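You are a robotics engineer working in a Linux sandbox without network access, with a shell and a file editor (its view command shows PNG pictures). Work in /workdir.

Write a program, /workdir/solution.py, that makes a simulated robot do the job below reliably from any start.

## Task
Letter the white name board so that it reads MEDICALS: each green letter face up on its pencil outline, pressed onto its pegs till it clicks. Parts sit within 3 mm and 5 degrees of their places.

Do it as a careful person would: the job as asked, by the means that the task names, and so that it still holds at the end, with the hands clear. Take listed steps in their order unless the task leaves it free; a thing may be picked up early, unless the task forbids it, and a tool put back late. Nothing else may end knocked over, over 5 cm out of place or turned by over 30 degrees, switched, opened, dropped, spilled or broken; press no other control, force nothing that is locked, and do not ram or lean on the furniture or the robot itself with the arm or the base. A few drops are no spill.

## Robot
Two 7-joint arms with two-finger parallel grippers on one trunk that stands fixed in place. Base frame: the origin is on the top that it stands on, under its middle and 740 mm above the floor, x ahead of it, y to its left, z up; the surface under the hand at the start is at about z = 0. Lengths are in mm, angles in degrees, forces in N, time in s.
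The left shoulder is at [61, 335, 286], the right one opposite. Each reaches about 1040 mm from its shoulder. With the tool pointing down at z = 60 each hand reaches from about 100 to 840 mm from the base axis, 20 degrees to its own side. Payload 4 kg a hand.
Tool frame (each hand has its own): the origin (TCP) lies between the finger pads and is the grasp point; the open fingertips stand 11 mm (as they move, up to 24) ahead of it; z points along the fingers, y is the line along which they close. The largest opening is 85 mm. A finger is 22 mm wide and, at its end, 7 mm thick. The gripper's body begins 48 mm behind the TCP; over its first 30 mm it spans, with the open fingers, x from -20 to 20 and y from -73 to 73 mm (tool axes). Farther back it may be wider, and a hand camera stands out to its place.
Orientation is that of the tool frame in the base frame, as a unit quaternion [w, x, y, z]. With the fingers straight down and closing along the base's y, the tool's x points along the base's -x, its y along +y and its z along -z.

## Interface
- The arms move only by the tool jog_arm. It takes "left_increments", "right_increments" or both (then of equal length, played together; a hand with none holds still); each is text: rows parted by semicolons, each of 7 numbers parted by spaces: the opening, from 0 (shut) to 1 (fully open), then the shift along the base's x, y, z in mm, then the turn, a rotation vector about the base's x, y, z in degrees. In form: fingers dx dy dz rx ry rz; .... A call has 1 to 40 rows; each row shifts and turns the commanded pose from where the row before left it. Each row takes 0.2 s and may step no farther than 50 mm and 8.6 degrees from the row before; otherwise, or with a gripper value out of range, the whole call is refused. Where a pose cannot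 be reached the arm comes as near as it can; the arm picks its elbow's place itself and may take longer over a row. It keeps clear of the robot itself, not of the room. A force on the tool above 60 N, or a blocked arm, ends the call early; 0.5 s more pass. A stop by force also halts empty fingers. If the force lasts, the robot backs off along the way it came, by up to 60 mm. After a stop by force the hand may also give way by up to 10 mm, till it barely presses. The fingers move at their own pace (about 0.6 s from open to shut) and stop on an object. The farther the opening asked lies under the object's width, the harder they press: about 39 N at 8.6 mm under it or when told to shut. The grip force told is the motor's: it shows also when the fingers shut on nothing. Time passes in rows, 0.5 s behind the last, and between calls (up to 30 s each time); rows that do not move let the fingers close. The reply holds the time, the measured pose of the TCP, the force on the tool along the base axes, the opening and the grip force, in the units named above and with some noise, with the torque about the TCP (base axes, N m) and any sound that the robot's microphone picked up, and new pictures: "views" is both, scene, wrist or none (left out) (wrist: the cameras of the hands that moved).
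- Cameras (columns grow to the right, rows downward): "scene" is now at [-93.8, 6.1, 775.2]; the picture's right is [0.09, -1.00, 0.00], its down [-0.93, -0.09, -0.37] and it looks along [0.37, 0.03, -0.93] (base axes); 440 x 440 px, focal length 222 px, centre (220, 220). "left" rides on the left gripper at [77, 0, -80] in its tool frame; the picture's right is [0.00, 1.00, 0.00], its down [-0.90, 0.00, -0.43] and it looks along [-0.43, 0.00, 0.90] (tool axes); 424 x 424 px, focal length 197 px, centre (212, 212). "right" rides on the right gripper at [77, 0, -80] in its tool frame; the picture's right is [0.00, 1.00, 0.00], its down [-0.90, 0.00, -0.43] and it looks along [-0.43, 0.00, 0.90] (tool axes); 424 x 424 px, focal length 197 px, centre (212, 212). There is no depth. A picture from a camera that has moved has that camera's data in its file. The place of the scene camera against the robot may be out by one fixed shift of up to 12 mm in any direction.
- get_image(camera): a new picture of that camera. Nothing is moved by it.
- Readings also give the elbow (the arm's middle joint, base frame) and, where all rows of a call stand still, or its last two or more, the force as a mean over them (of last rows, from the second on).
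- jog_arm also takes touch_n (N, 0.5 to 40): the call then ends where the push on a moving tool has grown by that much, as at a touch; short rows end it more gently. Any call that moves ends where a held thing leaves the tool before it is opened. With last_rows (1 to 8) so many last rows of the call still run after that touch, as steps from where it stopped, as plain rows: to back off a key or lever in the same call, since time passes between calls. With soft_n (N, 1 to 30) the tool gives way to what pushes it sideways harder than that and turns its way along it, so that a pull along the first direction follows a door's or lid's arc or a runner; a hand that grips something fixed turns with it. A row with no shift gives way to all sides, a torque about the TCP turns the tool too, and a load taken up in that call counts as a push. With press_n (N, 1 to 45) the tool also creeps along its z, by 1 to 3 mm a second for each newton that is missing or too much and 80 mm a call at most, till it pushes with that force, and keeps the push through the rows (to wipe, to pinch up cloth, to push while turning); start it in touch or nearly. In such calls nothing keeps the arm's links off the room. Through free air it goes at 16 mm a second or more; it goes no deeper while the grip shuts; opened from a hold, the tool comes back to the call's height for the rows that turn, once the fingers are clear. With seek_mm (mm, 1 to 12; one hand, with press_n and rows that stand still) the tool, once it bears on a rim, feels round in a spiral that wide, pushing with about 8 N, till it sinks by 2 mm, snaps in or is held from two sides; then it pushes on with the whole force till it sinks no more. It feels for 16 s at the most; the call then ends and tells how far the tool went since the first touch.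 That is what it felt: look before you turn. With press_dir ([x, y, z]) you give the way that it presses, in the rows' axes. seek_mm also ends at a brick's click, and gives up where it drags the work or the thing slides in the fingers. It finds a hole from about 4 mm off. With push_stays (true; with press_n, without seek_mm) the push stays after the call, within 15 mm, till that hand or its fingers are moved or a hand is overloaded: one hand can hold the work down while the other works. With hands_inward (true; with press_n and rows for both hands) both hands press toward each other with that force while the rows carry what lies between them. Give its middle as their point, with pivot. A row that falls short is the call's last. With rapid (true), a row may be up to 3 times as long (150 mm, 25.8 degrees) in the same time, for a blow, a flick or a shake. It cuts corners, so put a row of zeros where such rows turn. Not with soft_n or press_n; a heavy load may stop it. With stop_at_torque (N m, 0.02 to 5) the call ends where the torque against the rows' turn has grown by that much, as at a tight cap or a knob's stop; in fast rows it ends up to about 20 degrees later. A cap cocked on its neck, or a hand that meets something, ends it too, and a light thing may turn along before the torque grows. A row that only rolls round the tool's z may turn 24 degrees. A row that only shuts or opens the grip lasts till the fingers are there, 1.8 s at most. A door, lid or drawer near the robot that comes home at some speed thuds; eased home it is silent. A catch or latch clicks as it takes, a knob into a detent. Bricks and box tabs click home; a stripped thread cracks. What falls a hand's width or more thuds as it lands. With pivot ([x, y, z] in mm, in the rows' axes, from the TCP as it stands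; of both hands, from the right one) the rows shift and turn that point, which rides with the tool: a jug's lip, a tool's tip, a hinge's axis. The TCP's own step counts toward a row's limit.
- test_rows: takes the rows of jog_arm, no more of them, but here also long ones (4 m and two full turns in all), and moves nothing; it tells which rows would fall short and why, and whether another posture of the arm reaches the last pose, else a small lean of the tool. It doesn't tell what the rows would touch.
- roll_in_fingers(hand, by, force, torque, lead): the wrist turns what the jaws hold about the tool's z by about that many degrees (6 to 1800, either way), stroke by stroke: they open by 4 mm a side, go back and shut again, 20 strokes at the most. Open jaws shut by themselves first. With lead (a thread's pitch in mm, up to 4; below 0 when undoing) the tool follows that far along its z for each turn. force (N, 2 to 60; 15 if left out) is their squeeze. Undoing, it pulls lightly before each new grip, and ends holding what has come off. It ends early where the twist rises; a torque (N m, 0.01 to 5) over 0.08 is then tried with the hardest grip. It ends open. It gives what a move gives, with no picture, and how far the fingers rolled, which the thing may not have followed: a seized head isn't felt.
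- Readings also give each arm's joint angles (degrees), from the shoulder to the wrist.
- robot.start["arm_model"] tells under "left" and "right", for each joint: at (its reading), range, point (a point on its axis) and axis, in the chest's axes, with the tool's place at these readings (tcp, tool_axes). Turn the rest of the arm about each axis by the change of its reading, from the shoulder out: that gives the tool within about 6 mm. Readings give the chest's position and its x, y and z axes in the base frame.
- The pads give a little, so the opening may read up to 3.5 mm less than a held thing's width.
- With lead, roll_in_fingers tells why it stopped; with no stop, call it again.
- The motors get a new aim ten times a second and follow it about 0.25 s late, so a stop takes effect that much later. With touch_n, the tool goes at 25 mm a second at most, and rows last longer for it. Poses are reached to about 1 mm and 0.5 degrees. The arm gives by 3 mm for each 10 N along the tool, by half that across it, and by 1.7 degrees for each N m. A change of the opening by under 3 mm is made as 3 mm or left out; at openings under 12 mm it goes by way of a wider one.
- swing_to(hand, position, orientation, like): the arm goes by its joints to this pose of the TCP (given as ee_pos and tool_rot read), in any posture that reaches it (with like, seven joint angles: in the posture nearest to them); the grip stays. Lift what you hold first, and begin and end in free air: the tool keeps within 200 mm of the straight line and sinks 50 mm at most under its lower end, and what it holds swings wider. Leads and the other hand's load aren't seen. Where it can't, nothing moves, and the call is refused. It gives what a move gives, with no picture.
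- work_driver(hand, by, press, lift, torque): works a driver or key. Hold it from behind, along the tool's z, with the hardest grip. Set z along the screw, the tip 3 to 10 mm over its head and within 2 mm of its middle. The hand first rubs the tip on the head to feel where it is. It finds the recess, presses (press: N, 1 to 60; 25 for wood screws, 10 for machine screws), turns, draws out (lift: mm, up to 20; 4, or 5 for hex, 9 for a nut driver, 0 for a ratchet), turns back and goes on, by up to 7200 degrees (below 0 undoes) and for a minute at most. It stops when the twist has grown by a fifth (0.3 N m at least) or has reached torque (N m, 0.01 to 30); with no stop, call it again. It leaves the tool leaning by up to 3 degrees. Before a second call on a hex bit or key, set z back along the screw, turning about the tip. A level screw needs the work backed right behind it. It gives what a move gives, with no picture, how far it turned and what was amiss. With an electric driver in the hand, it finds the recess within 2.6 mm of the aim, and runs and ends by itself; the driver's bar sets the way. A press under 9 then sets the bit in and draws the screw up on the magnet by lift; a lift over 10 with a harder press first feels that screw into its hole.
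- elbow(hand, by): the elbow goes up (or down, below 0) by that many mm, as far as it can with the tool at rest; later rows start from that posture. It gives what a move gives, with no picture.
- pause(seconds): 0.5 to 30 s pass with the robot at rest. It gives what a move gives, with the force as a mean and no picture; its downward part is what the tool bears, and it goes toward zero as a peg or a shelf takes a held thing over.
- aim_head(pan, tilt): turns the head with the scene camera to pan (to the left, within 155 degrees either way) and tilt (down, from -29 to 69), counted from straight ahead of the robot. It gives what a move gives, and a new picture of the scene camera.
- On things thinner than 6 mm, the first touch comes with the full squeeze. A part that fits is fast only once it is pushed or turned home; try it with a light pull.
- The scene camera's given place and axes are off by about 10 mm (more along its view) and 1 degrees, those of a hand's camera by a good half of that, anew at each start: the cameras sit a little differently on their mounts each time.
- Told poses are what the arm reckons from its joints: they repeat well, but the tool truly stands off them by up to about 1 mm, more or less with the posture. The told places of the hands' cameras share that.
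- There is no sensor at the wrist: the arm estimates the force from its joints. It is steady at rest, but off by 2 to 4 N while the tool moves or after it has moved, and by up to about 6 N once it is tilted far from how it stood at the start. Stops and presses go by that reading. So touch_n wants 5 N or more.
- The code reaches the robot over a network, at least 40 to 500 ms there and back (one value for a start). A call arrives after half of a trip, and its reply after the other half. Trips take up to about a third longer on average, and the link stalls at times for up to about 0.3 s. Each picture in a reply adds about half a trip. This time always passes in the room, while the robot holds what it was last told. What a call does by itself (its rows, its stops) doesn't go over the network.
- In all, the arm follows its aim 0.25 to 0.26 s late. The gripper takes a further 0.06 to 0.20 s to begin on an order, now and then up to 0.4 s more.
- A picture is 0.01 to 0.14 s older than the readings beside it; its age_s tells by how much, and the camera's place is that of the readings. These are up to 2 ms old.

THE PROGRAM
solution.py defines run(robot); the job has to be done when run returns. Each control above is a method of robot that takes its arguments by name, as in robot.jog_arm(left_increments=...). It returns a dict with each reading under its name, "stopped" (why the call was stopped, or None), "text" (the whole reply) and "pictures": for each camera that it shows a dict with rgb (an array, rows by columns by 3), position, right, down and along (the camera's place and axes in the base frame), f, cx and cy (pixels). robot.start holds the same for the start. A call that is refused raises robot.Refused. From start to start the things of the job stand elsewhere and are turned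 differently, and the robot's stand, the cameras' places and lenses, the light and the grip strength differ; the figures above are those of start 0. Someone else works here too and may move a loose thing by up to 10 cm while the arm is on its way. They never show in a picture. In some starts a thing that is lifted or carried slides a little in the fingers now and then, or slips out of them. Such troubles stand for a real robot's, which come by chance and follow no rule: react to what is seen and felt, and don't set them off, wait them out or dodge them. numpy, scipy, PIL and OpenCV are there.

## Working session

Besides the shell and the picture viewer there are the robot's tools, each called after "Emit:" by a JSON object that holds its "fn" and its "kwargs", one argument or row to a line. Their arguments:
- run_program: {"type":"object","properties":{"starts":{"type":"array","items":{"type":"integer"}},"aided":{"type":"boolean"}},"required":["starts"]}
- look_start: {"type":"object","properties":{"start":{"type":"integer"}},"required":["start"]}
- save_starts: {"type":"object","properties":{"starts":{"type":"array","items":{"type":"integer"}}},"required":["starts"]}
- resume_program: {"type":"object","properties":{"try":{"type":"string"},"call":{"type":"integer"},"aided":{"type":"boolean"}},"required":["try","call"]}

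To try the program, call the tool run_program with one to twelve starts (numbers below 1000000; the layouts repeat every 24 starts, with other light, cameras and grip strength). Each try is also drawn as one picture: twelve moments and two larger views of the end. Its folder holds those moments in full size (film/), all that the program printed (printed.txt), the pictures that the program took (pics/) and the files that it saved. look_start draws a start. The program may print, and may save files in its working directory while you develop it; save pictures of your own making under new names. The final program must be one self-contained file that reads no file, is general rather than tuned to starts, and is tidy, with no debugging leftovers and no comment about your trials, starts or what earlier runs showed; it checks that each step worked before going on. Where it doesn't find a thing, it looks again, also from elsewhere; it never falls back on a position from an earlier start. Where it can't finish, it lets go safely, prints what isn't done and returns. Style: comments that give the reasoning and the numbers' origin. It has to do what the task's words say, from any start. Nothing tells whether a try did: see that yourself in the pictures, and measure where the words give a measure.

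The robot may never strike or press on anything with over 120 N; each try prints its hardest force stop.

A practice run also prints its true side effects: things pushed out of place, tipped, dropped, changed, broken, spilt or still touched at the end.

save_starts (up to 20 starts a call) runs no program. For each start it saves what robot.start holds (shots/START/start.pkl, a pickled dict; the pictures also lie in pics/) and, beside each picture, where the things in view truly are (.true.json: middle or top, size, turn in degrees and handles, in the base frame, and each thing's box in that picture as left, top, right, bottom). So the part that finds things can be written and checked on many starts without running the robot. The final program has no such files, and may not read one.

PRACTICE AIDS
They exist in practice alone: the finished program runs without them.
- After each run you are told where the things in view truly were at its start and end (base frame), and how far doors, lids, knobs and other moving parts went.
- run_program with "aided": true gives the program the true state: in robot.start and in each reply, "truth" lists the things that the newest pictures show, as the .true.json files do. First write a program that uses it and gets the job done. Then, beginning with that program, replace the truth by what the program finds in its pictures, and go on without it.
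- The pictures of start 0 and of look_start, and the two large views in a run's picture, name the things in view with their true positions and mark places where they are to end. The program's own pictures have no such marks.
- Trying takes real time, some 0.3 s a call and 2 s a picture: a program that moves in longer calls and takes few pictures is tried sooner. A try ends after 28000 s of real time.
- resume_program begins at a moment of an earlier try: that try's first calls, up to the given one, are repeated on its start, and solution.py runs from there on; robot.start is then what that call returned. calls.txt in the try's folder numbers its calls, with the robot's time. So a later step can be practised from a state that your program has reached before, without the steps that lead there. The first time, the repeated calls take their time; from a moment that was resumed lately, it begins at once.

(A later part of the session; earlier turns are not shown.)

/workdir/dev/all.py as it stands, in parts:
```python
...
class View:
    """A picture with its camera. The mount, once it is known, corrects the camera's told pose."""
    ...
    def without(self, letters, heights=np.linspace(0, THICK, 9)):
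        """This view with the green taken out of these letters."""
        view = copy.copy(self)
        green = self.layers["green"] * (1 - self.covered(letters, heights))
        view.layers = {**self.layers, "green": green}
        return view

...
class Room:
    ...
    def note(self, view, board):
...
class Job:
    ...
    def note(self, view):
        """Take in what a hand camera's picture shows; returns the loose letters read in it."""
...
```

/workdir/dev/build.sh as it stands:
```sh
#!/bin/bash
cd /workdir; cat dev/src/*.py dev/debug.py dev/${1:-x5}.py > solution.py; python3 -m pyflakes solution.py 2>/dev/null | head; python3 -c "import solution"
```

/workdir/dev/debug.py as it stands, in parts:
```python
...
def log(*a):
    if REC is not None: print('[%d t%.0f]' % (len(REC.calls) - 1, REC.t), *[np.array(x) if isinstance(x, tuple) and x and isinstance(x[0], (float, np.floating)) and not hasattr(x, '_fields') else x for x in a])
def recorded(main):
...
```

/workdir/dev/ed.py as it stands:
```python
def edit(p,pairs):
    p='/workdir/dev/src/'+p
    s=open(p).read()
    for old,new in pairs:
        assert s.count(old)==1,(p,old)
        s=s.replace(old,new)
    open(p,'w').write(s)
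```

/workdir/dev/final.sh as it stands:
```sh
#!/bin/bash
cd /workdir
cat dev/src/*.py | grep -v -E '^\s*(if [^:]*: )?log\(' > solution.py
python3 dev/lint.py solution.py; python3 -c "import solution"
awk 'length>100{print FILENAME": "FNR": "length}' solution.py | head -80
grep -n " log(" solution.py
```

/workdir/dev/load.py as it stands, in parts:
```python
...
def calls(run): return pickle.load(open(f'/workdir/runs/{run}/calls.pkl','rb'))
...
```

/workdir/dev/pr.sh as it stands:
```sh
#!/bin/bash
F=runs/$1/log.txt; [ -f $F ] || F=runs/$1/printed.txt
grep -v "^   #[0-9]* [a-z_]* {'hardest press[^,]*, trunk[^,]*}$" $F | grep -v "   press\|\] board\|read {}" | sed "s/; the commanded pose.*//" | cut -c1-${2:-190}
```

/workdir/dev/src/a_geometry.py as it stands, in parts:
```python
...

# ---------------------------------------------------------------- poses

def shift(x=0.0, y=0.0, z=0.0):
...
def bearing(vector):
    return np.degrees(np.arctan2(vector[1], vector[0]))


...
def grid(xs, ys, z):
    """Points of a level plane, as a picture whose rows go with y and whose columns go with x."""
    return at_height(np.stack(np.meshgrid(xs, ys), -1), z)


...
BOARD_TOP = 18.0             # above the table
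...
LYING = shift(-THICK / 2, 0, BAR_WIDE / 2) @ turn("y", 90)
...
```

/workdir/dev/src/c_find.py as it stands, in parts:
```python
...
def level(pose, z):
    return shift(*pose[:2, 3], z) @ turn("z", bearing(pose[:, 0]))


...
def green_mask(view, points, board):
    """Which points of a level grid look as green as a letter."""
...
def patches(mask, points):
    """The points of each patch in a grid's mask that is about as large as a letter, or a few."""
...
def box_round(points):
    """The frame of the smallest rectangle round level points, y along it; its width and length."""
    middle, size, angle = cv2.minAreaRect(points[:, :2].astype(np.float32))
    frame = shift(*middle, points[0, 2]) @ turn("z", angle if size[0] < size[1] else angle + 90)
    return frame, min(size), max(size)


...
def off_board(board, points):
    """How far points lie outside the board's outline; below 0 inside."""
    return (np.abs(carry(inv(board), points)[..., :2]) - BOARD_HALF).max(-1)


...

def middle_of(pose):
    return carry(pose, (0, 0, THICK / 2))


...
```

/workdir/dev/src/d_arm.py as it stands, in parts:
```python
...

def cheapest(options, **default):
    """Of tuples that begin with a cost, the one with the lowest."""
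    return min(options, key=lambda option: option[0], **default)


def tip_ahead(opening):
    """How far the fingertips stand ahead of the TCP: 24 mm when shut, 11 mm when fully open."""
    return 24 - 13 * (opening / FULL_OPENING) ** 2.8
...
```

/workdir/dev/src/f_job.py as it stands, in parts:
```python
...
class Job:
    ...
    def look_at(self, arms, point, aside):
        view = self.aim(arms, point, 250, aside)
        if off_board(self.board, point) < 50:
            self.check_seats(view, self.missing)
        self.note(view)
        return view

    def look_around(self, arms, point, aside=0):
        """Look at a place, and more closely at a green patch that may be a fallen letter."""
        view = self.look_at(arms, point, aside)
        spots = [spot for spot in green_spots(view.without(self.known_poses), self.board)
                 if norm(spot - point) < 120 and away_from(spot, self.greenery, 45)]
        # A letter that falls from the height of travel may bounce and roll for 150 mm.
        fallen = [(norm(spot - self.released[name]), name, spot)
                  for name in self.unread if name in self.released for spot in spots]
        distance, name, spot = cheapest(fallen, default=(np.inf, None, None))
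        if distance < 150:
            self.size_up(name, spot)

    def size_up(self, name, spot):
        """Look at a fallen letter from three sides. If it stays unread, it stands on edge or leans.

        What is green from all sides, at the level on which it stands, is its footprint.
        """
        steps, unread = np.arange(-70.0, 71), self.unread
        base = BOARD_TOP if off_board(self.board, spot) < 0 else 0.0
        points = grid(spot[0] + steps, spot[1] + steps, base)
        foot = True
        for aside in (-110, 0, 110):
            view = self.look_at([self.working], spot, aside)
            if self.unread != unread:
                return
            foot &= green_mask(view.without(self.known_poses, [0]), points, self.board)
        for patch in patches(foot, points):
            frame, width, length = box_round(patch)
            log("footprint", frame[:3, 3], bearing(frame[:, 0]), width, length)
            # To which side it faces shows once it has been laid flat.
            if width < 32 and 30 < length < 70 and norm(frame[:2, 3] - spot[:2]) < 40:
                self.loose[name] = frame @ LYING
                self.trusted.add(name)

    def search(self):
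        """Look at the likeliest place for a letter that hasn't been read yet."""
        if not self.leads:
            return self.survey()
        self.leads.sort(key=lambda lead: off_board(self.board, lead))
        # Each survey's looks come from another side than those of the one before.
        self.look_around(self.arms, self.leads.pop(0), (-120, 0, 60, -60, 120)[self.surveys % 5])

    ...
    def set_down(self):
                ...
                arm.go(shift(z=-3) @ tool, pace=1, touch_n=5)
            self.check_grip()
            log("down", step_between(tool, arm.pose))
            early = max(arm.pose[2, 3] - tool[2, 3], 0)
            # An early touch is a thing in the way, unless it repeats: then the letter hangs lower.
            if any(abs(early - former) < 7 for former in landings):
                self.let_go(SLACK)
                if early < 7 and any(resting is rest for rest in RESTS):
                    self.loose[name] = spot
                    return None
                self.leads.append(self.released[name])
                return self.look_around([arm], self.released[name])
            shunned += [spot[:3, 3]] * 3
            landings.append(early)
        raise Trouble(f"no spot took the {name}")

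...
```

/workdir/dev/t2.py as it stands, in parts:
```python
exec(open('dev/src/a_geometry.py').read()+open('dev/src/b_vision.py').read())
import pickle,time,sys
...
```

View /workdir/dev/v.png

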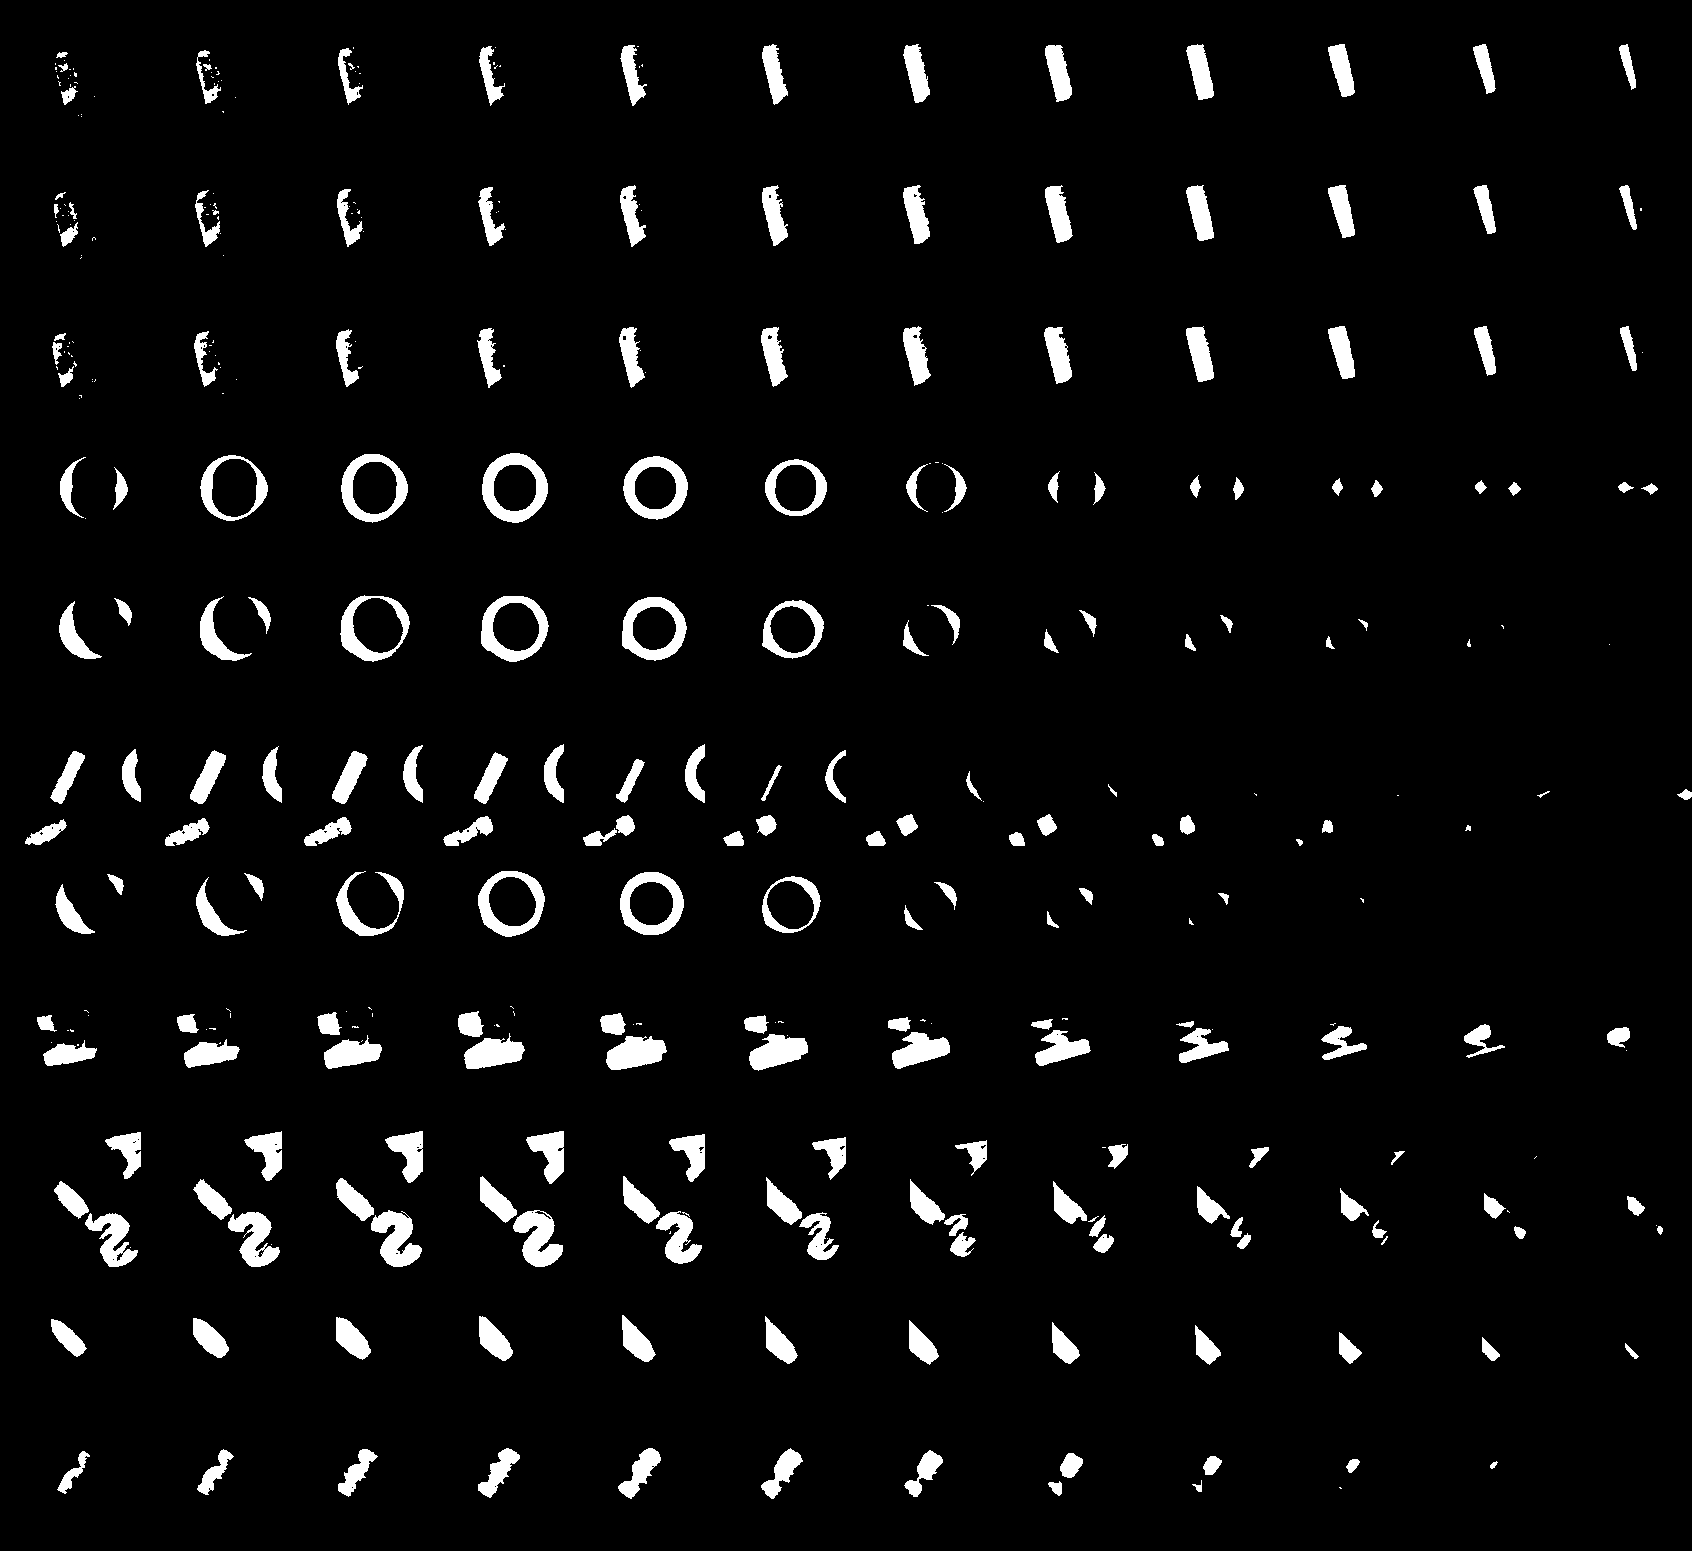

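```bash
cd /workdir; cat > /tmp/e3.py <<'E'
exec(open('/workdir/dev/ed.py').read())
s=open('/workdir/dev/src/f_job.py').read()
i=s.index('    def size_up(self'); j=s.index('    def search(self):')
s=s[:i]+'''    def size_up(self, name, spot):
        """Look at a fallen letter from three sides. If it stays unread, it is on edge or leans."""
        unread, views = self.unread, []
        for aside in (-110, 0, 110):
            views.append(self.look_at([self.working], spot, aside))
            if self.unread != unread:
                return
        # When looking again and again hasn't helped, anything of a letter's size is worth moving.
        frame = find_slab(views, spot, self.board, self.known_poses, 32 if self.surveys < 3 else 58)
        if frame is not None:
            # To which side it faces shows once it has been laid flat.
            self.loose[name] = frame @ LYING
            self.trusted.add(name)

'''+s[j:]
open('/workdir/dev/src/f_job.py','w').write(s)
edit('f_job.py',[
('''        # A letter that falls from the height of travel may bounce and roll for 150 mm.
''','''        # A letter that falls from the height of travel may bounce and roll for 150 mm. If it isn't
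        # found there, each survey widens the search.
'''),
('if distance < 150:','if distance < 150 * self.surveys:'),
])
edit('c_find.py',[
('''def middle_of(pose):''','''def find_slab(views, spot, board, known, widest):
    """The frame under a letter that stands on edge near a spot, with x across it, or None.

    What is green in all views makes up a slice of it. Slices are taken at all heights, as the
    letter may stand on a curve or show only its top out of the shade.
    """
    steps, options = np.arange(-70.0, 71), []
    base = BOARD_TOP if off_board(board, spot) < 0 else 0.0
    views = [view.without(known, [0]) for view in views]
    for z in base + np.arange(0, 46, 5):
        points = grid(spot[0] + steps, spot[1] + steps, z)
        green = np.all([green_mask(view, points, board) for view in views], 0)
        for patch in patches(green, points):
            frame, width, length = box_round(patch)
            if width < widest and 30 < length < 70 and norm(frame[:2, 3] - spot[:2]) < 40:
                # Slanting sights widen a slice, so the fullest thin one is the truest; blur makes
                # the letter's 16 mm look like 18.
                options.append((max(width, 18) ** 2 / len(patch), level(frame, base)))
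                log("footprint", z, frame[:2, 3], round(bearing(frame[:, 0])), round(width), round(length), round(options[-1][0], 2))
    return cheapest(options, default=(0, None))[1]


def middle_of(pose):'''),
])
edit('d_arm.py',[
('''def cheapest(options, **default):
    """Of tuples that begin with a cost, the one with the lowest."""
    return min(options, key=lambda option: option[0], **default)


''',''),
])
edit('a_geometry.py',[
('''# ---------------------------------------------------------------- poses
''','''def cheapest(options, **default):
    """Of tuples that begin with a cost, the one with the lowest."""
    return min(options, key=lambda option: option[0], **default)


# ---------------------------------------------------------------- poses
'''),
])
E
python3 /tmp/e3.py; dev/final.sh; sed -n '/^def green_mask/,/^def patches/p' dev/src/c_find.py | head -14; cat dev/x7.py; sed -n 147,160p runs/033_start240/calls.txt | cut -c1-110
```

```text
def green_mask(view, points, board):
    """Which points of a level grid look as green as a letter."""
    green, grey = np.nan_to_num(view.sample("green", points)), view.sample("grey", points)
    # The median is the table with the camera's cast. Grain adds up to 0.06; a letter adds 0.1 even
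    # in glare.
    tint = green / (grey + 1)
    mask = (green > 6) & (tint > np.median([*tint[grey > 40][::17], 0]) + 0.09)
    # Yellow passes that test, and so do the board's own sides.
    mask &= view.sample("red", points) < 0
    return mask & ((off_board(board, view.onto(points, 0)) > 3) | (off_board(board, points) < -10))


def patches(mask, points):
_survey = Job.survey
def survey(self):
    if self.surveys == 0:
        first = pickle.load(open('/workdir/dev/first.pkl', 'rb'))
        for camera in first['pictures']: self.room.note(View(first, camera), None)
        self.seated = set('MEDCALS'); self.pressed = set('MEDCALS')
    _survey(self)
    if self.surveys == 1:
        p = np.array([260.0, -6, 10])
        self.released['I'] = p
        self.greenery = [g for g in self.greenery if norm(g - p) > 50]
Job.survey = survey
run = recorded(run)
147 332.2 s jog_arm
148 333.7 s jog_arm
149 335.7 s swing_to
150 337.9 s jog_arm
151 338.1 s get_image
152 342.9 s swing_to
153 343.1 s get_image
154 347.7 s swing_to
155 347.9 s get_image
156 358.2 s swing_to
157 358.4 s get_image
158 367.6 s swing_to
159 367.9 s get_image
160 375.3 s swing_to
```

```bash
cd /workdir; dev/build.sh
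```

```text
(no output)
```

Emit:
{"fn": "run_program", "kwargs": {
  "starts": [240,103]
}}

```text
start 240: the program ran to its end; ended at 511 s after 219 calls; force stops 0; side effects: none; picture: runs/034_start240/film.png
truly, at the start (base frame, mm): name board middle [206.0, -38.0, 13.0], turned -83.0 degrees; letter m middle [402.0, -133.0, 8.0], turned 145.0 degrees; letter e middle [546.0, -142.0, 8.0], turned -65.0 degrees; letter d middle [331.0, 397.0, 8.0], turned 163.0 degrees; letter i middle [349.0, -5.0, 7.0], turned 163.0 degrees; letter c middle [357.0, -275.0, 8.0], turned 60.0 degrees; letter a middle [453.0, -248.0, 8.0], turned -30.0 degrees; letter l middle [424.0, 125.0, 8.0], turned 94.0 degrees; letter s middle [509.0, 89.0, 8.0], turned -1.0 degrees; cross screwdriver middle [348.0, -405.0, 15.0], turned -180.0 degrees; spring clamp middle [670.0, 181.0, 12.0], turned -110.0 degrees; steel parts dish middle [640.0, -20.0, 21.0], turned 90.0 degrees; insulating tape middle [660.0, -190.0, 10.0], turned 90.0 degrees; name slat middle [468.0, -540.0, 6.0], turned -90.0 degrees; duct tape middle [640.0, 380.0, 24.0], turned 90.0 degrees; hours slat middle [406.0, -550.0, 6.0], turned -90.0 degrees
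truly, at the end (base frame, mm): name board middle [207.0, -38.0, 13.0], turned -83.0 degrees; letter m middle [166.0, 128.0, 26.0], turned -83.0 degrees; letter e middle [173.0, 70.0, 26.0], turned -83.0 degrees; letter d middle [179.0, 17.0, 26.0], turned -83.0 degrees; letter i middle [185.0, -24.0, 26.0], turned -83.0 degrees; letter c middle [190.0, -63.0, 26.0], turned -83.0 degrees; letter a middle [196.0, -117.0, 26.0], turned -83.0 degrees; letter l middle [203.0, -168.0, 26.0], turned -83.0 degrees; letter s middle [209.0, -214.0, 26.0], turned -83.0 degrees
The board reads MEDICALS. | troubles 0 []

start 103: the program ran to its end; ended at 442 s after 227 calls; force stops 0; side effects: none; picture: runs/034_start103/film.png
truly, at the start (base frame, mm): name board middle [215.0, -39.0, 13.0], turned -91.0 degrees; letter m middle [403.0, 122.0, 8.0], turned 8.0 degrees; letter e middle [377.0, -175.0, 8.0], turned -155.0 degrees; letter d middle [463.0, -71.0, 8.0], turned -27.0 degrees; letter i middle [322.0, -334.0, 7.0], turned -74.0 degrees; letter c middle [439.0, -257.0, 8.0], turned 172.0 degrees; letter a middle [378.0, -85.0, 8.0], turned -118.0 degrees; letter l middle [346.0, 270.0, 8.0], turned 46.0 degrees; letter s middle [352.0, 3.0, 8.0], turned -26.0 degrees; cross screwdriver middle [298.0, -455.0, 15.0], turned -180.0 degrees; steel parts dish middle [590.0, -70.0, 21.0], turned 90.0 degrees; name slat middle [418.0, -590.0, 6.0], turned -90.0 degrees; hours slat middle [356.0, -600.0, 6.0], turned -90.0 degrees; leaflet middle [582.0, -680.0, 133.0], turned -90.0 degrees; spring clamp middle [620.0, 131.0, 12.0], turned -110.0 degrees; door sign board middle [243.0, -640.0, 12.0], turned -90.0 degrees
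truly, at the end (base frame, mm): name board middle [216.0, -38.0, 13.0], turned -91.0 degrees; letter m middle [200.0, 131.0, 26.0], turned -91.0 degrees; letter e middle [198.0, 73.0, 26.0], turned -92.0 degrees; letter d middle [197.0, 20.0, 26.0], turned -92.0 degrees; letter i middle [196.0, -21.0, 26.0], turned -91.0 degrees; letter c middle [195.0, -61.0, 26.0], turned -91.0 degrees; letter a middle [194.0, -115.0, 26.0], turned -91.0 degrees; letter l middle [193.0, -167.0, 26.0], turned -92.0 degrees; letter s middle [191.0, -213.0, 26.0], turned -91.0 degrees
The board reads MEDICALS. | troubles 1 ['e right hand lost its letter']
```

```bash
cd /workdir; python3 - <<'E'
import pickle
C=pickle.load(open('runs/033_start240/calls.pkl','rb')); pickle.dump(C[0][2],open('dev/first.pkl','wb'))
E
cat > dev/x7.py <<'E'
_survey = Job.survey
def survey(self):
    if self.surveys == 0:
        first = pickle.load(open('/workdir/dev/first.pkl', 'rb'))
        for camera in first['pictures']: self.room.note(View(first, camera), None)
        self.seated = set('MEICALS'); self.pressed = set('MEICALS')
    _survey(self)
    if self.surveys == 1:
        p = np.array([333.0, 397, 10])
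        self.released['D'] = p
        self.greenery = [g for g in self.greenery if norm(g - p) > 50]
Job.survey = survey
run = recorded(run)
E
dev/build.sh x7; sed -n 222,238p runs/033_start240/calls.txt | cut -c1-60
```

```text
222 528.6 s get_image
223 530.8 s jog_arm
224 535.3 s swing_to
225 537.9 s swing_to
226 539.1 s jog_arm
227 541.1 s jog_arm
228 541.3 s get_image
229 544.1 s swing_to
230 546.9 s swing_to
231 547.2 s get_image
232 551.8 s swing_to
233 553.4 s aim_head
234 555.5 s aim_head
235 557.3 s aim_head
236 557.7 s get_image
237 558.1 s get_image
238 562.8 s swing_to
```

Emit:
{"fn": "resume_program", "kwargs": {
  "try": "033_start240",
  "call": 237
}}

```text
start 240: the program ran to its end; ended at 897 s after 138 calls; force stops 0; side effects: none; picture: runs/035_start240/film.png
truly, at the start (base frame, mm): name board middle [206.0, -38.0, 13.0], turned -83.0 degrees; letter m middle [402.0, -133.0, 8.0], turned 145.0 degrees; letter e middle [546.0, -142.0, 8.0], turned -65.0 degrees; letter d middle [331.0, 397.0, 8.0], turned 163.0 degrees; letter i middle [349.0, -5.0, 7.0], turned 163.0 degrees; letter c middle [357.0, -275.0, 8.0], turned 60.0 degrees; letter a middle [453.0, -248.0, 8.0], turned -30.0 degrees; letter l middle [424.0, 125.0, 8.0], turned 94.0 degrees; letter s middle [509.0, 89.0, 8.0], turned -1.0 degrees; cross screwdriver middle [348.0, -405.0, 15.0], turned -180.0 degrees; spring clamp middle [670.0, 181.0, 12.0], turned -110.0 degrees; steel parts dish middle [640.0, -20.0, 21.0], turned 90.0 degrees; insulating tape middle [660.0, -190.0, 10.0], turned 90.0 degrees; name slat middle [468.0, -540.0, 6.0], turned -90.0 degrees; duct tape middle [640.0, 380.0, 24.0], turned 90.0 degrees; hours slat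 middle [406.0, -550.0, 6.0], turned -90.0 degrees
truly, at the end (base frame, mm): name board middle [207.0, -38.0, 13.0], turned -83.0 degrees; letter m middle [167.0, 128.0, 26.0], turned -83.0 degrees; letter e middle [174.0, 70.0, 26.0], turned -83.0 degrees; letter d middle [180.0, 17.0, 26.0], turned -83.0 degrees; letter i middle [185.0, -24.0, 26.0], turned -83.0 degrees; letter c middle [189.0, -64.0, 26.0], turned -83.0 degrees; letter a middle [196.0, -117.0, 26.0], turned -84.0 degrees; letter l middle [202.0, -168.0, 26.0], turned -83.0 degrees; letter s middle [207.0, -214.0, 26.0], turned -83.0 degrees
The board reads MEDICALS. | troubles 0 []
```

```bash
cd /workdir; dev/pr.sh 035_start240 150 | grep -v "holes\|section\|\] via\|POSTURE\|lies" | head -70; grep -h PLAN runs/035_start240/log.txt | cut -c1-150
```

```text
[5 t562] leads [[281.0, -625.0], [670.0, -191.0], [361.0, 396.0]]
[7 t567] BOARD [ 1.5   3.56  3.74 -0.61  0.12  0.95]
[9 t572] BOARD [ 0.11  6.29  5.01 -0.51 -0.41  0.01]
[11 t579] BOARD [-4.26 -8.35  4.21 -0.17  0.47  0.02]
[11 t579] calibrated left [ 5.43 -0.61  5.13 -0.48 -0.51  0.15] [207.56 -38.67  18.     0.     0.   -83.39] 0.2053817814863404
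[19 t604] footprint 15.0 [346.66 397.24] 166 15 55 0.54
[19 t604] footprint 20.0 [348.16 396.86] 166 16 57 0.45
[19 t604] footprint 25.0 [349.69 396.58] 165 17 58 0.38
[19 t604] footprint 30.0 [351.13 396.12] 166 18 58 0.36
[19 t604] footprint 35.0 [352.19 395.1 ] 166 18 57 0.35
[19 t604] footprint 40.0 [353.57 394.39] 166 19 55 0.37
[19 t604] footprint 45.0 [354.19 393.36] 166 18 52 0.38
[19 t604] PLAN D left 6.61 Grip(x=0, y=0, heading=90, width=16.0, pressing=inf) False tilt 0
[22 t622] hover D [0. 0. 0. 0. 0. 0.]
[24 t629] grip D 15.9 16.0
[25 t631] spot [473.61 382.88   6.25] -80.00000000000003
[29 t645] down [ 0.2   0.3   0.02 -0.02  0.23 -0.24]
[31 t649] PLAN D left 0.01 Grip(x=0, y=0, heading=0, width=62, pressing=inf) False tilt 60
[43 t678] footprint 10.0 [478.51 372.31] 95 11 32 1.05
[43 t678] footprint 15.0 [477.8  372.53] 95 12 37 0.87
[43 t678] footprint 20.0 [480.09 373.74] 97 13 35 0.8
[43 t678] footprint 25.0 [481.62 374.76] 98 14 36 0.74
[43 t678] footprint 30.0 [482.59 375.35] 97 16 38 0.6
[43 t678] footprint 35.0 [477.95 375.45] 98 16 51 0.44
[43 t678] footprint 40.0 [479.04 376.41] 98 17 52 0.42
[43 t678] footprint 45.0 [479.29 377.52] 98 16 52 0.46
[43 t678] PLAN D left 6.0 Grip(x=0, y=0, heading=270, width=16.0, pressing=inf) False tilt 0
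[46 t687] hover D [0. 0. 0. 0. 0. 0.]
[48 t694] grip D 16.5 16.0
[49 t696] spot [523.61 217.12   6.25] 80.0
[53 t705] down [-0.1  -0.4   0.32  0.12  0.1   0.13]
[55 t708] PLAN D left 0.03 Grip(x=0, y=0, heading=0, width=62, pressing=inf) False tilt 60
[67 t737] footprint 15.0 [519.64 223.91] 80 10 43 0.96
[67 t737] footprint 20.0 [518.87 224.97] 79 13 44 0.73
[67 t737] footprint 25.0 [520.39 226.17] 81 16 48 0.51
[67 t737] footprint 30.0 [521.75 227.02] 80 17 51 0.45
[67 t737] footprint 35.0 [522.68 226.73] 81 18 52 0.39
[67 t737] footprint 40.0 [523.89 226.52] 80 17 53 0.37
[67 t737] footprint 45.0 [524.98 226.01] 81 17 52 0.42
[67 t737] PLAN D left 0.72 Grip(x=0, y=0, heading=0, width=62, pressing=inf) False tilt 60
[70 t742] hover D [0. 0. 0. 0. 0. 0.]
[72 t749] grip D 54.5 62
[73 t751] spot [550. 200.   0.] 20.0
   REFUSED swing_to it found no way there; nothing moved [532.5217172533821, 193.63842533414257, 155.0]
[80 t764] hand D 0.06 0.08 1.00 [-0.  0. -0. -0. -0.  0.]
[80 t764] hand D 0.23 0.27 1.00 [-3.15  1.18  4.79 -0.01 -0.09 -4.96]
[80 t764] hand D 0.27 0.11 1.00 [ 1.16 -0.06 -0.19  1.93 51.19  0.1 ]
[83 t771] down [ 0.48 -0.04  2.3   0.04 -0.1   0.23]
[85 t775] PLAN D left 0.0 Grip(x=-7, y=0, heading=0, width=54, pressing=0) True tilt 0
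[89 t784] read {'D': ([536.9, 194.0, 16.0], 180)}
[89 t784] hover D [-13.14  -5.99  16.   171.75  53.86   0.  ]
[89 t784] PLAN D left 0.01 Grip(x=np.float64(3.2126422466837505), y=np.float64(-3.21264224668375), heading=-135, width=np.float64(56.92346131809131), 
[92 t789] read {'D': ([536.4, 193.6, 16.0], 180)}
[92 t789] hover D [-0.5  -0.42  0.    0.    0.    0.05]
[94 t795] grip D 58.9 56.92346131809131
[95 t797] spot [555.4  164.53  42.26] -192.08002178710458
[103 t819] down [ 0.3   0.    2.3   0.15 -0.02  0.17]
[111 t838] read {'D': ([540.3, 176.3, 0.0], 0)}
[111 t838] PLAN D left 0.83 Grip(x=-7, y=0, heading=0, width=54, pressing=0) True tilt 0
[114 t848] read {'D': ([540.6, 176.6, 0.0], 0)}
[114 t848] hover D [ 0.38  0.23  0.    0.    0.   -0.11]
[116 t855] grip D 53.9 54
[119 t864] hand D 0.55 0.57 0.80 [ 0.  0. -0. -0.  0. -0.]
[119 t864] hand D 0.95 0.97 0.80 [ 1.3   1.02  0.14  0.1  -0.48 -0.14]
[119 t864] miss D [ -1.38   0.54 -43.98   0.4   -0.01   0.42]
[121 t867] hand D 0.89 0.99 0.88 [ 0.01  0.   -0.   -0.    0.   -0.  ]
[121 t867] miss D [-0.42  0.02 -0.32 -0.08 -0.11 -0.07]
[123 t872] touch D [ 0.52 -0.22  1.72  0.08  0.11  0.07] 1.2
   #128 jog_arm {'heard': 'snap'}
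The board reads MEDICALS.
[19 t604] PLAN D left 6.61 Grip(x=0, y=0, heading=90, width=16.0, pressing=inf) False tilt 0
[31 t649] PLAN D left 0.01 Grip(x=0, y=0, heading=0, width=62, pressing=inf) False tilt 60
[43 t678] PLAN D left 6.0 Grip(x=0, y=0, heading=270, width=16.0, pressing=inf) False tilt 0
[55 t708] PLAN D left 0.03 Grip(x=0, y=0, heading=0, width=62, pressing=inf) False tilt 60
[67 t737] PLAN D left 0.72 Grip(x=0, y=0, heading=0, width=62, pressing=inf) False tilt 60
[85 t775] PLAN D left 0.0 Grip(x=-7, y=0, heading=0, width=54, pressing=0) True tilt 0
[89 t784] PLAN D left 0.01 Grip(x=np.float64(3.2126422466837505), y=np.float64(-3.21264224668375), heading=-135, width=np.float64(56.92346131809131), 
[111 t838] PLAN D left 0.83 Grip(x=-7, y=0, heading=0, width=54, pressing=0) True tilt 0
```

```bash
cd /workdir; cat > /tmp/e4.py <<'E'
exec(open('/workdir/dev/ed.py').read())
edit('f_job.py',[
('''                    self.loose[name] = spot
                    return None
''','''                    self.loose[name] = spot
                    # On its edge, only the I can be read again.
                    if resting is LYING and name != "I":
                        self.trusted.add(name)
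                    return None
'''),
])
E
python3 /tmp/e4.py; cat dev/x6.py; dev/build.sh x6
```

```text
class Dropper:
    def __init__(s, robot):
        s._r = robot; s.start = robot.start; s.Refused = robot.Refused; s.last = robot.start; s.left = 6
        s.rng = np.random.default_rng(int(abs(robot.start['left_ee_pos'][0]) * 10 + robot.start['pictures']['scene']['rgb'].sum()))
    def __getattr__(s, name):
        def call(**kw):
            h = kw.get('hand')
            if name == 'swing_to' and s.left and 8 < s.last[h + '_grip_width'] < 70 and s.last[h + '_finger_force'] > 8 and s.rng.random() < 0.4:
                f = min(1.0, s.rng.uniform(0.4, 1.15))
                q = np.array(s.last[h + '_joint angles']); q = q + f * (np.array(kw['like']) - q)
                P = Arm(Link(s), h, None).forward(q)
                try:
                    r = s._r.swing_to(hand=h, position=P[:3, 3].tolist(), like=q.tolist(), orientation=np.roll(Rotation.from_matrix(P[:3, :3]).as_quat(), 1).tolist())
                except s._r.Refused:
                    r = None
                if r is not None:
                    s.left -= 1
                    w = (r[h + '_grip_width'] + 8) / 85; d = s.rng.normal(size=2) * 5
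                    s._r.jog_arm(**{h + '_increments': ';'.join(['%.3f %.2f %.2f 0 0 0 0' % (w, *d)] * 3)})
                    r = dict(s._r.jog_arm(**{h + '_increments': ';'.join(['0 0 0 0 0 0 0'] * 4)}))
                    r['stopped'] = 'DROPPED: the held thing left the tool'
                    print('   DROP at', r[h + '_ee_pos'])
                    s.last = r
                    return r
            r = getattr(s._r, name)(**kw)
            if 'left_grip_width' in r: s.last = r
            return r
        return call
_run = recorded(run)
def run(robot): _run(Dropper(robot))
```

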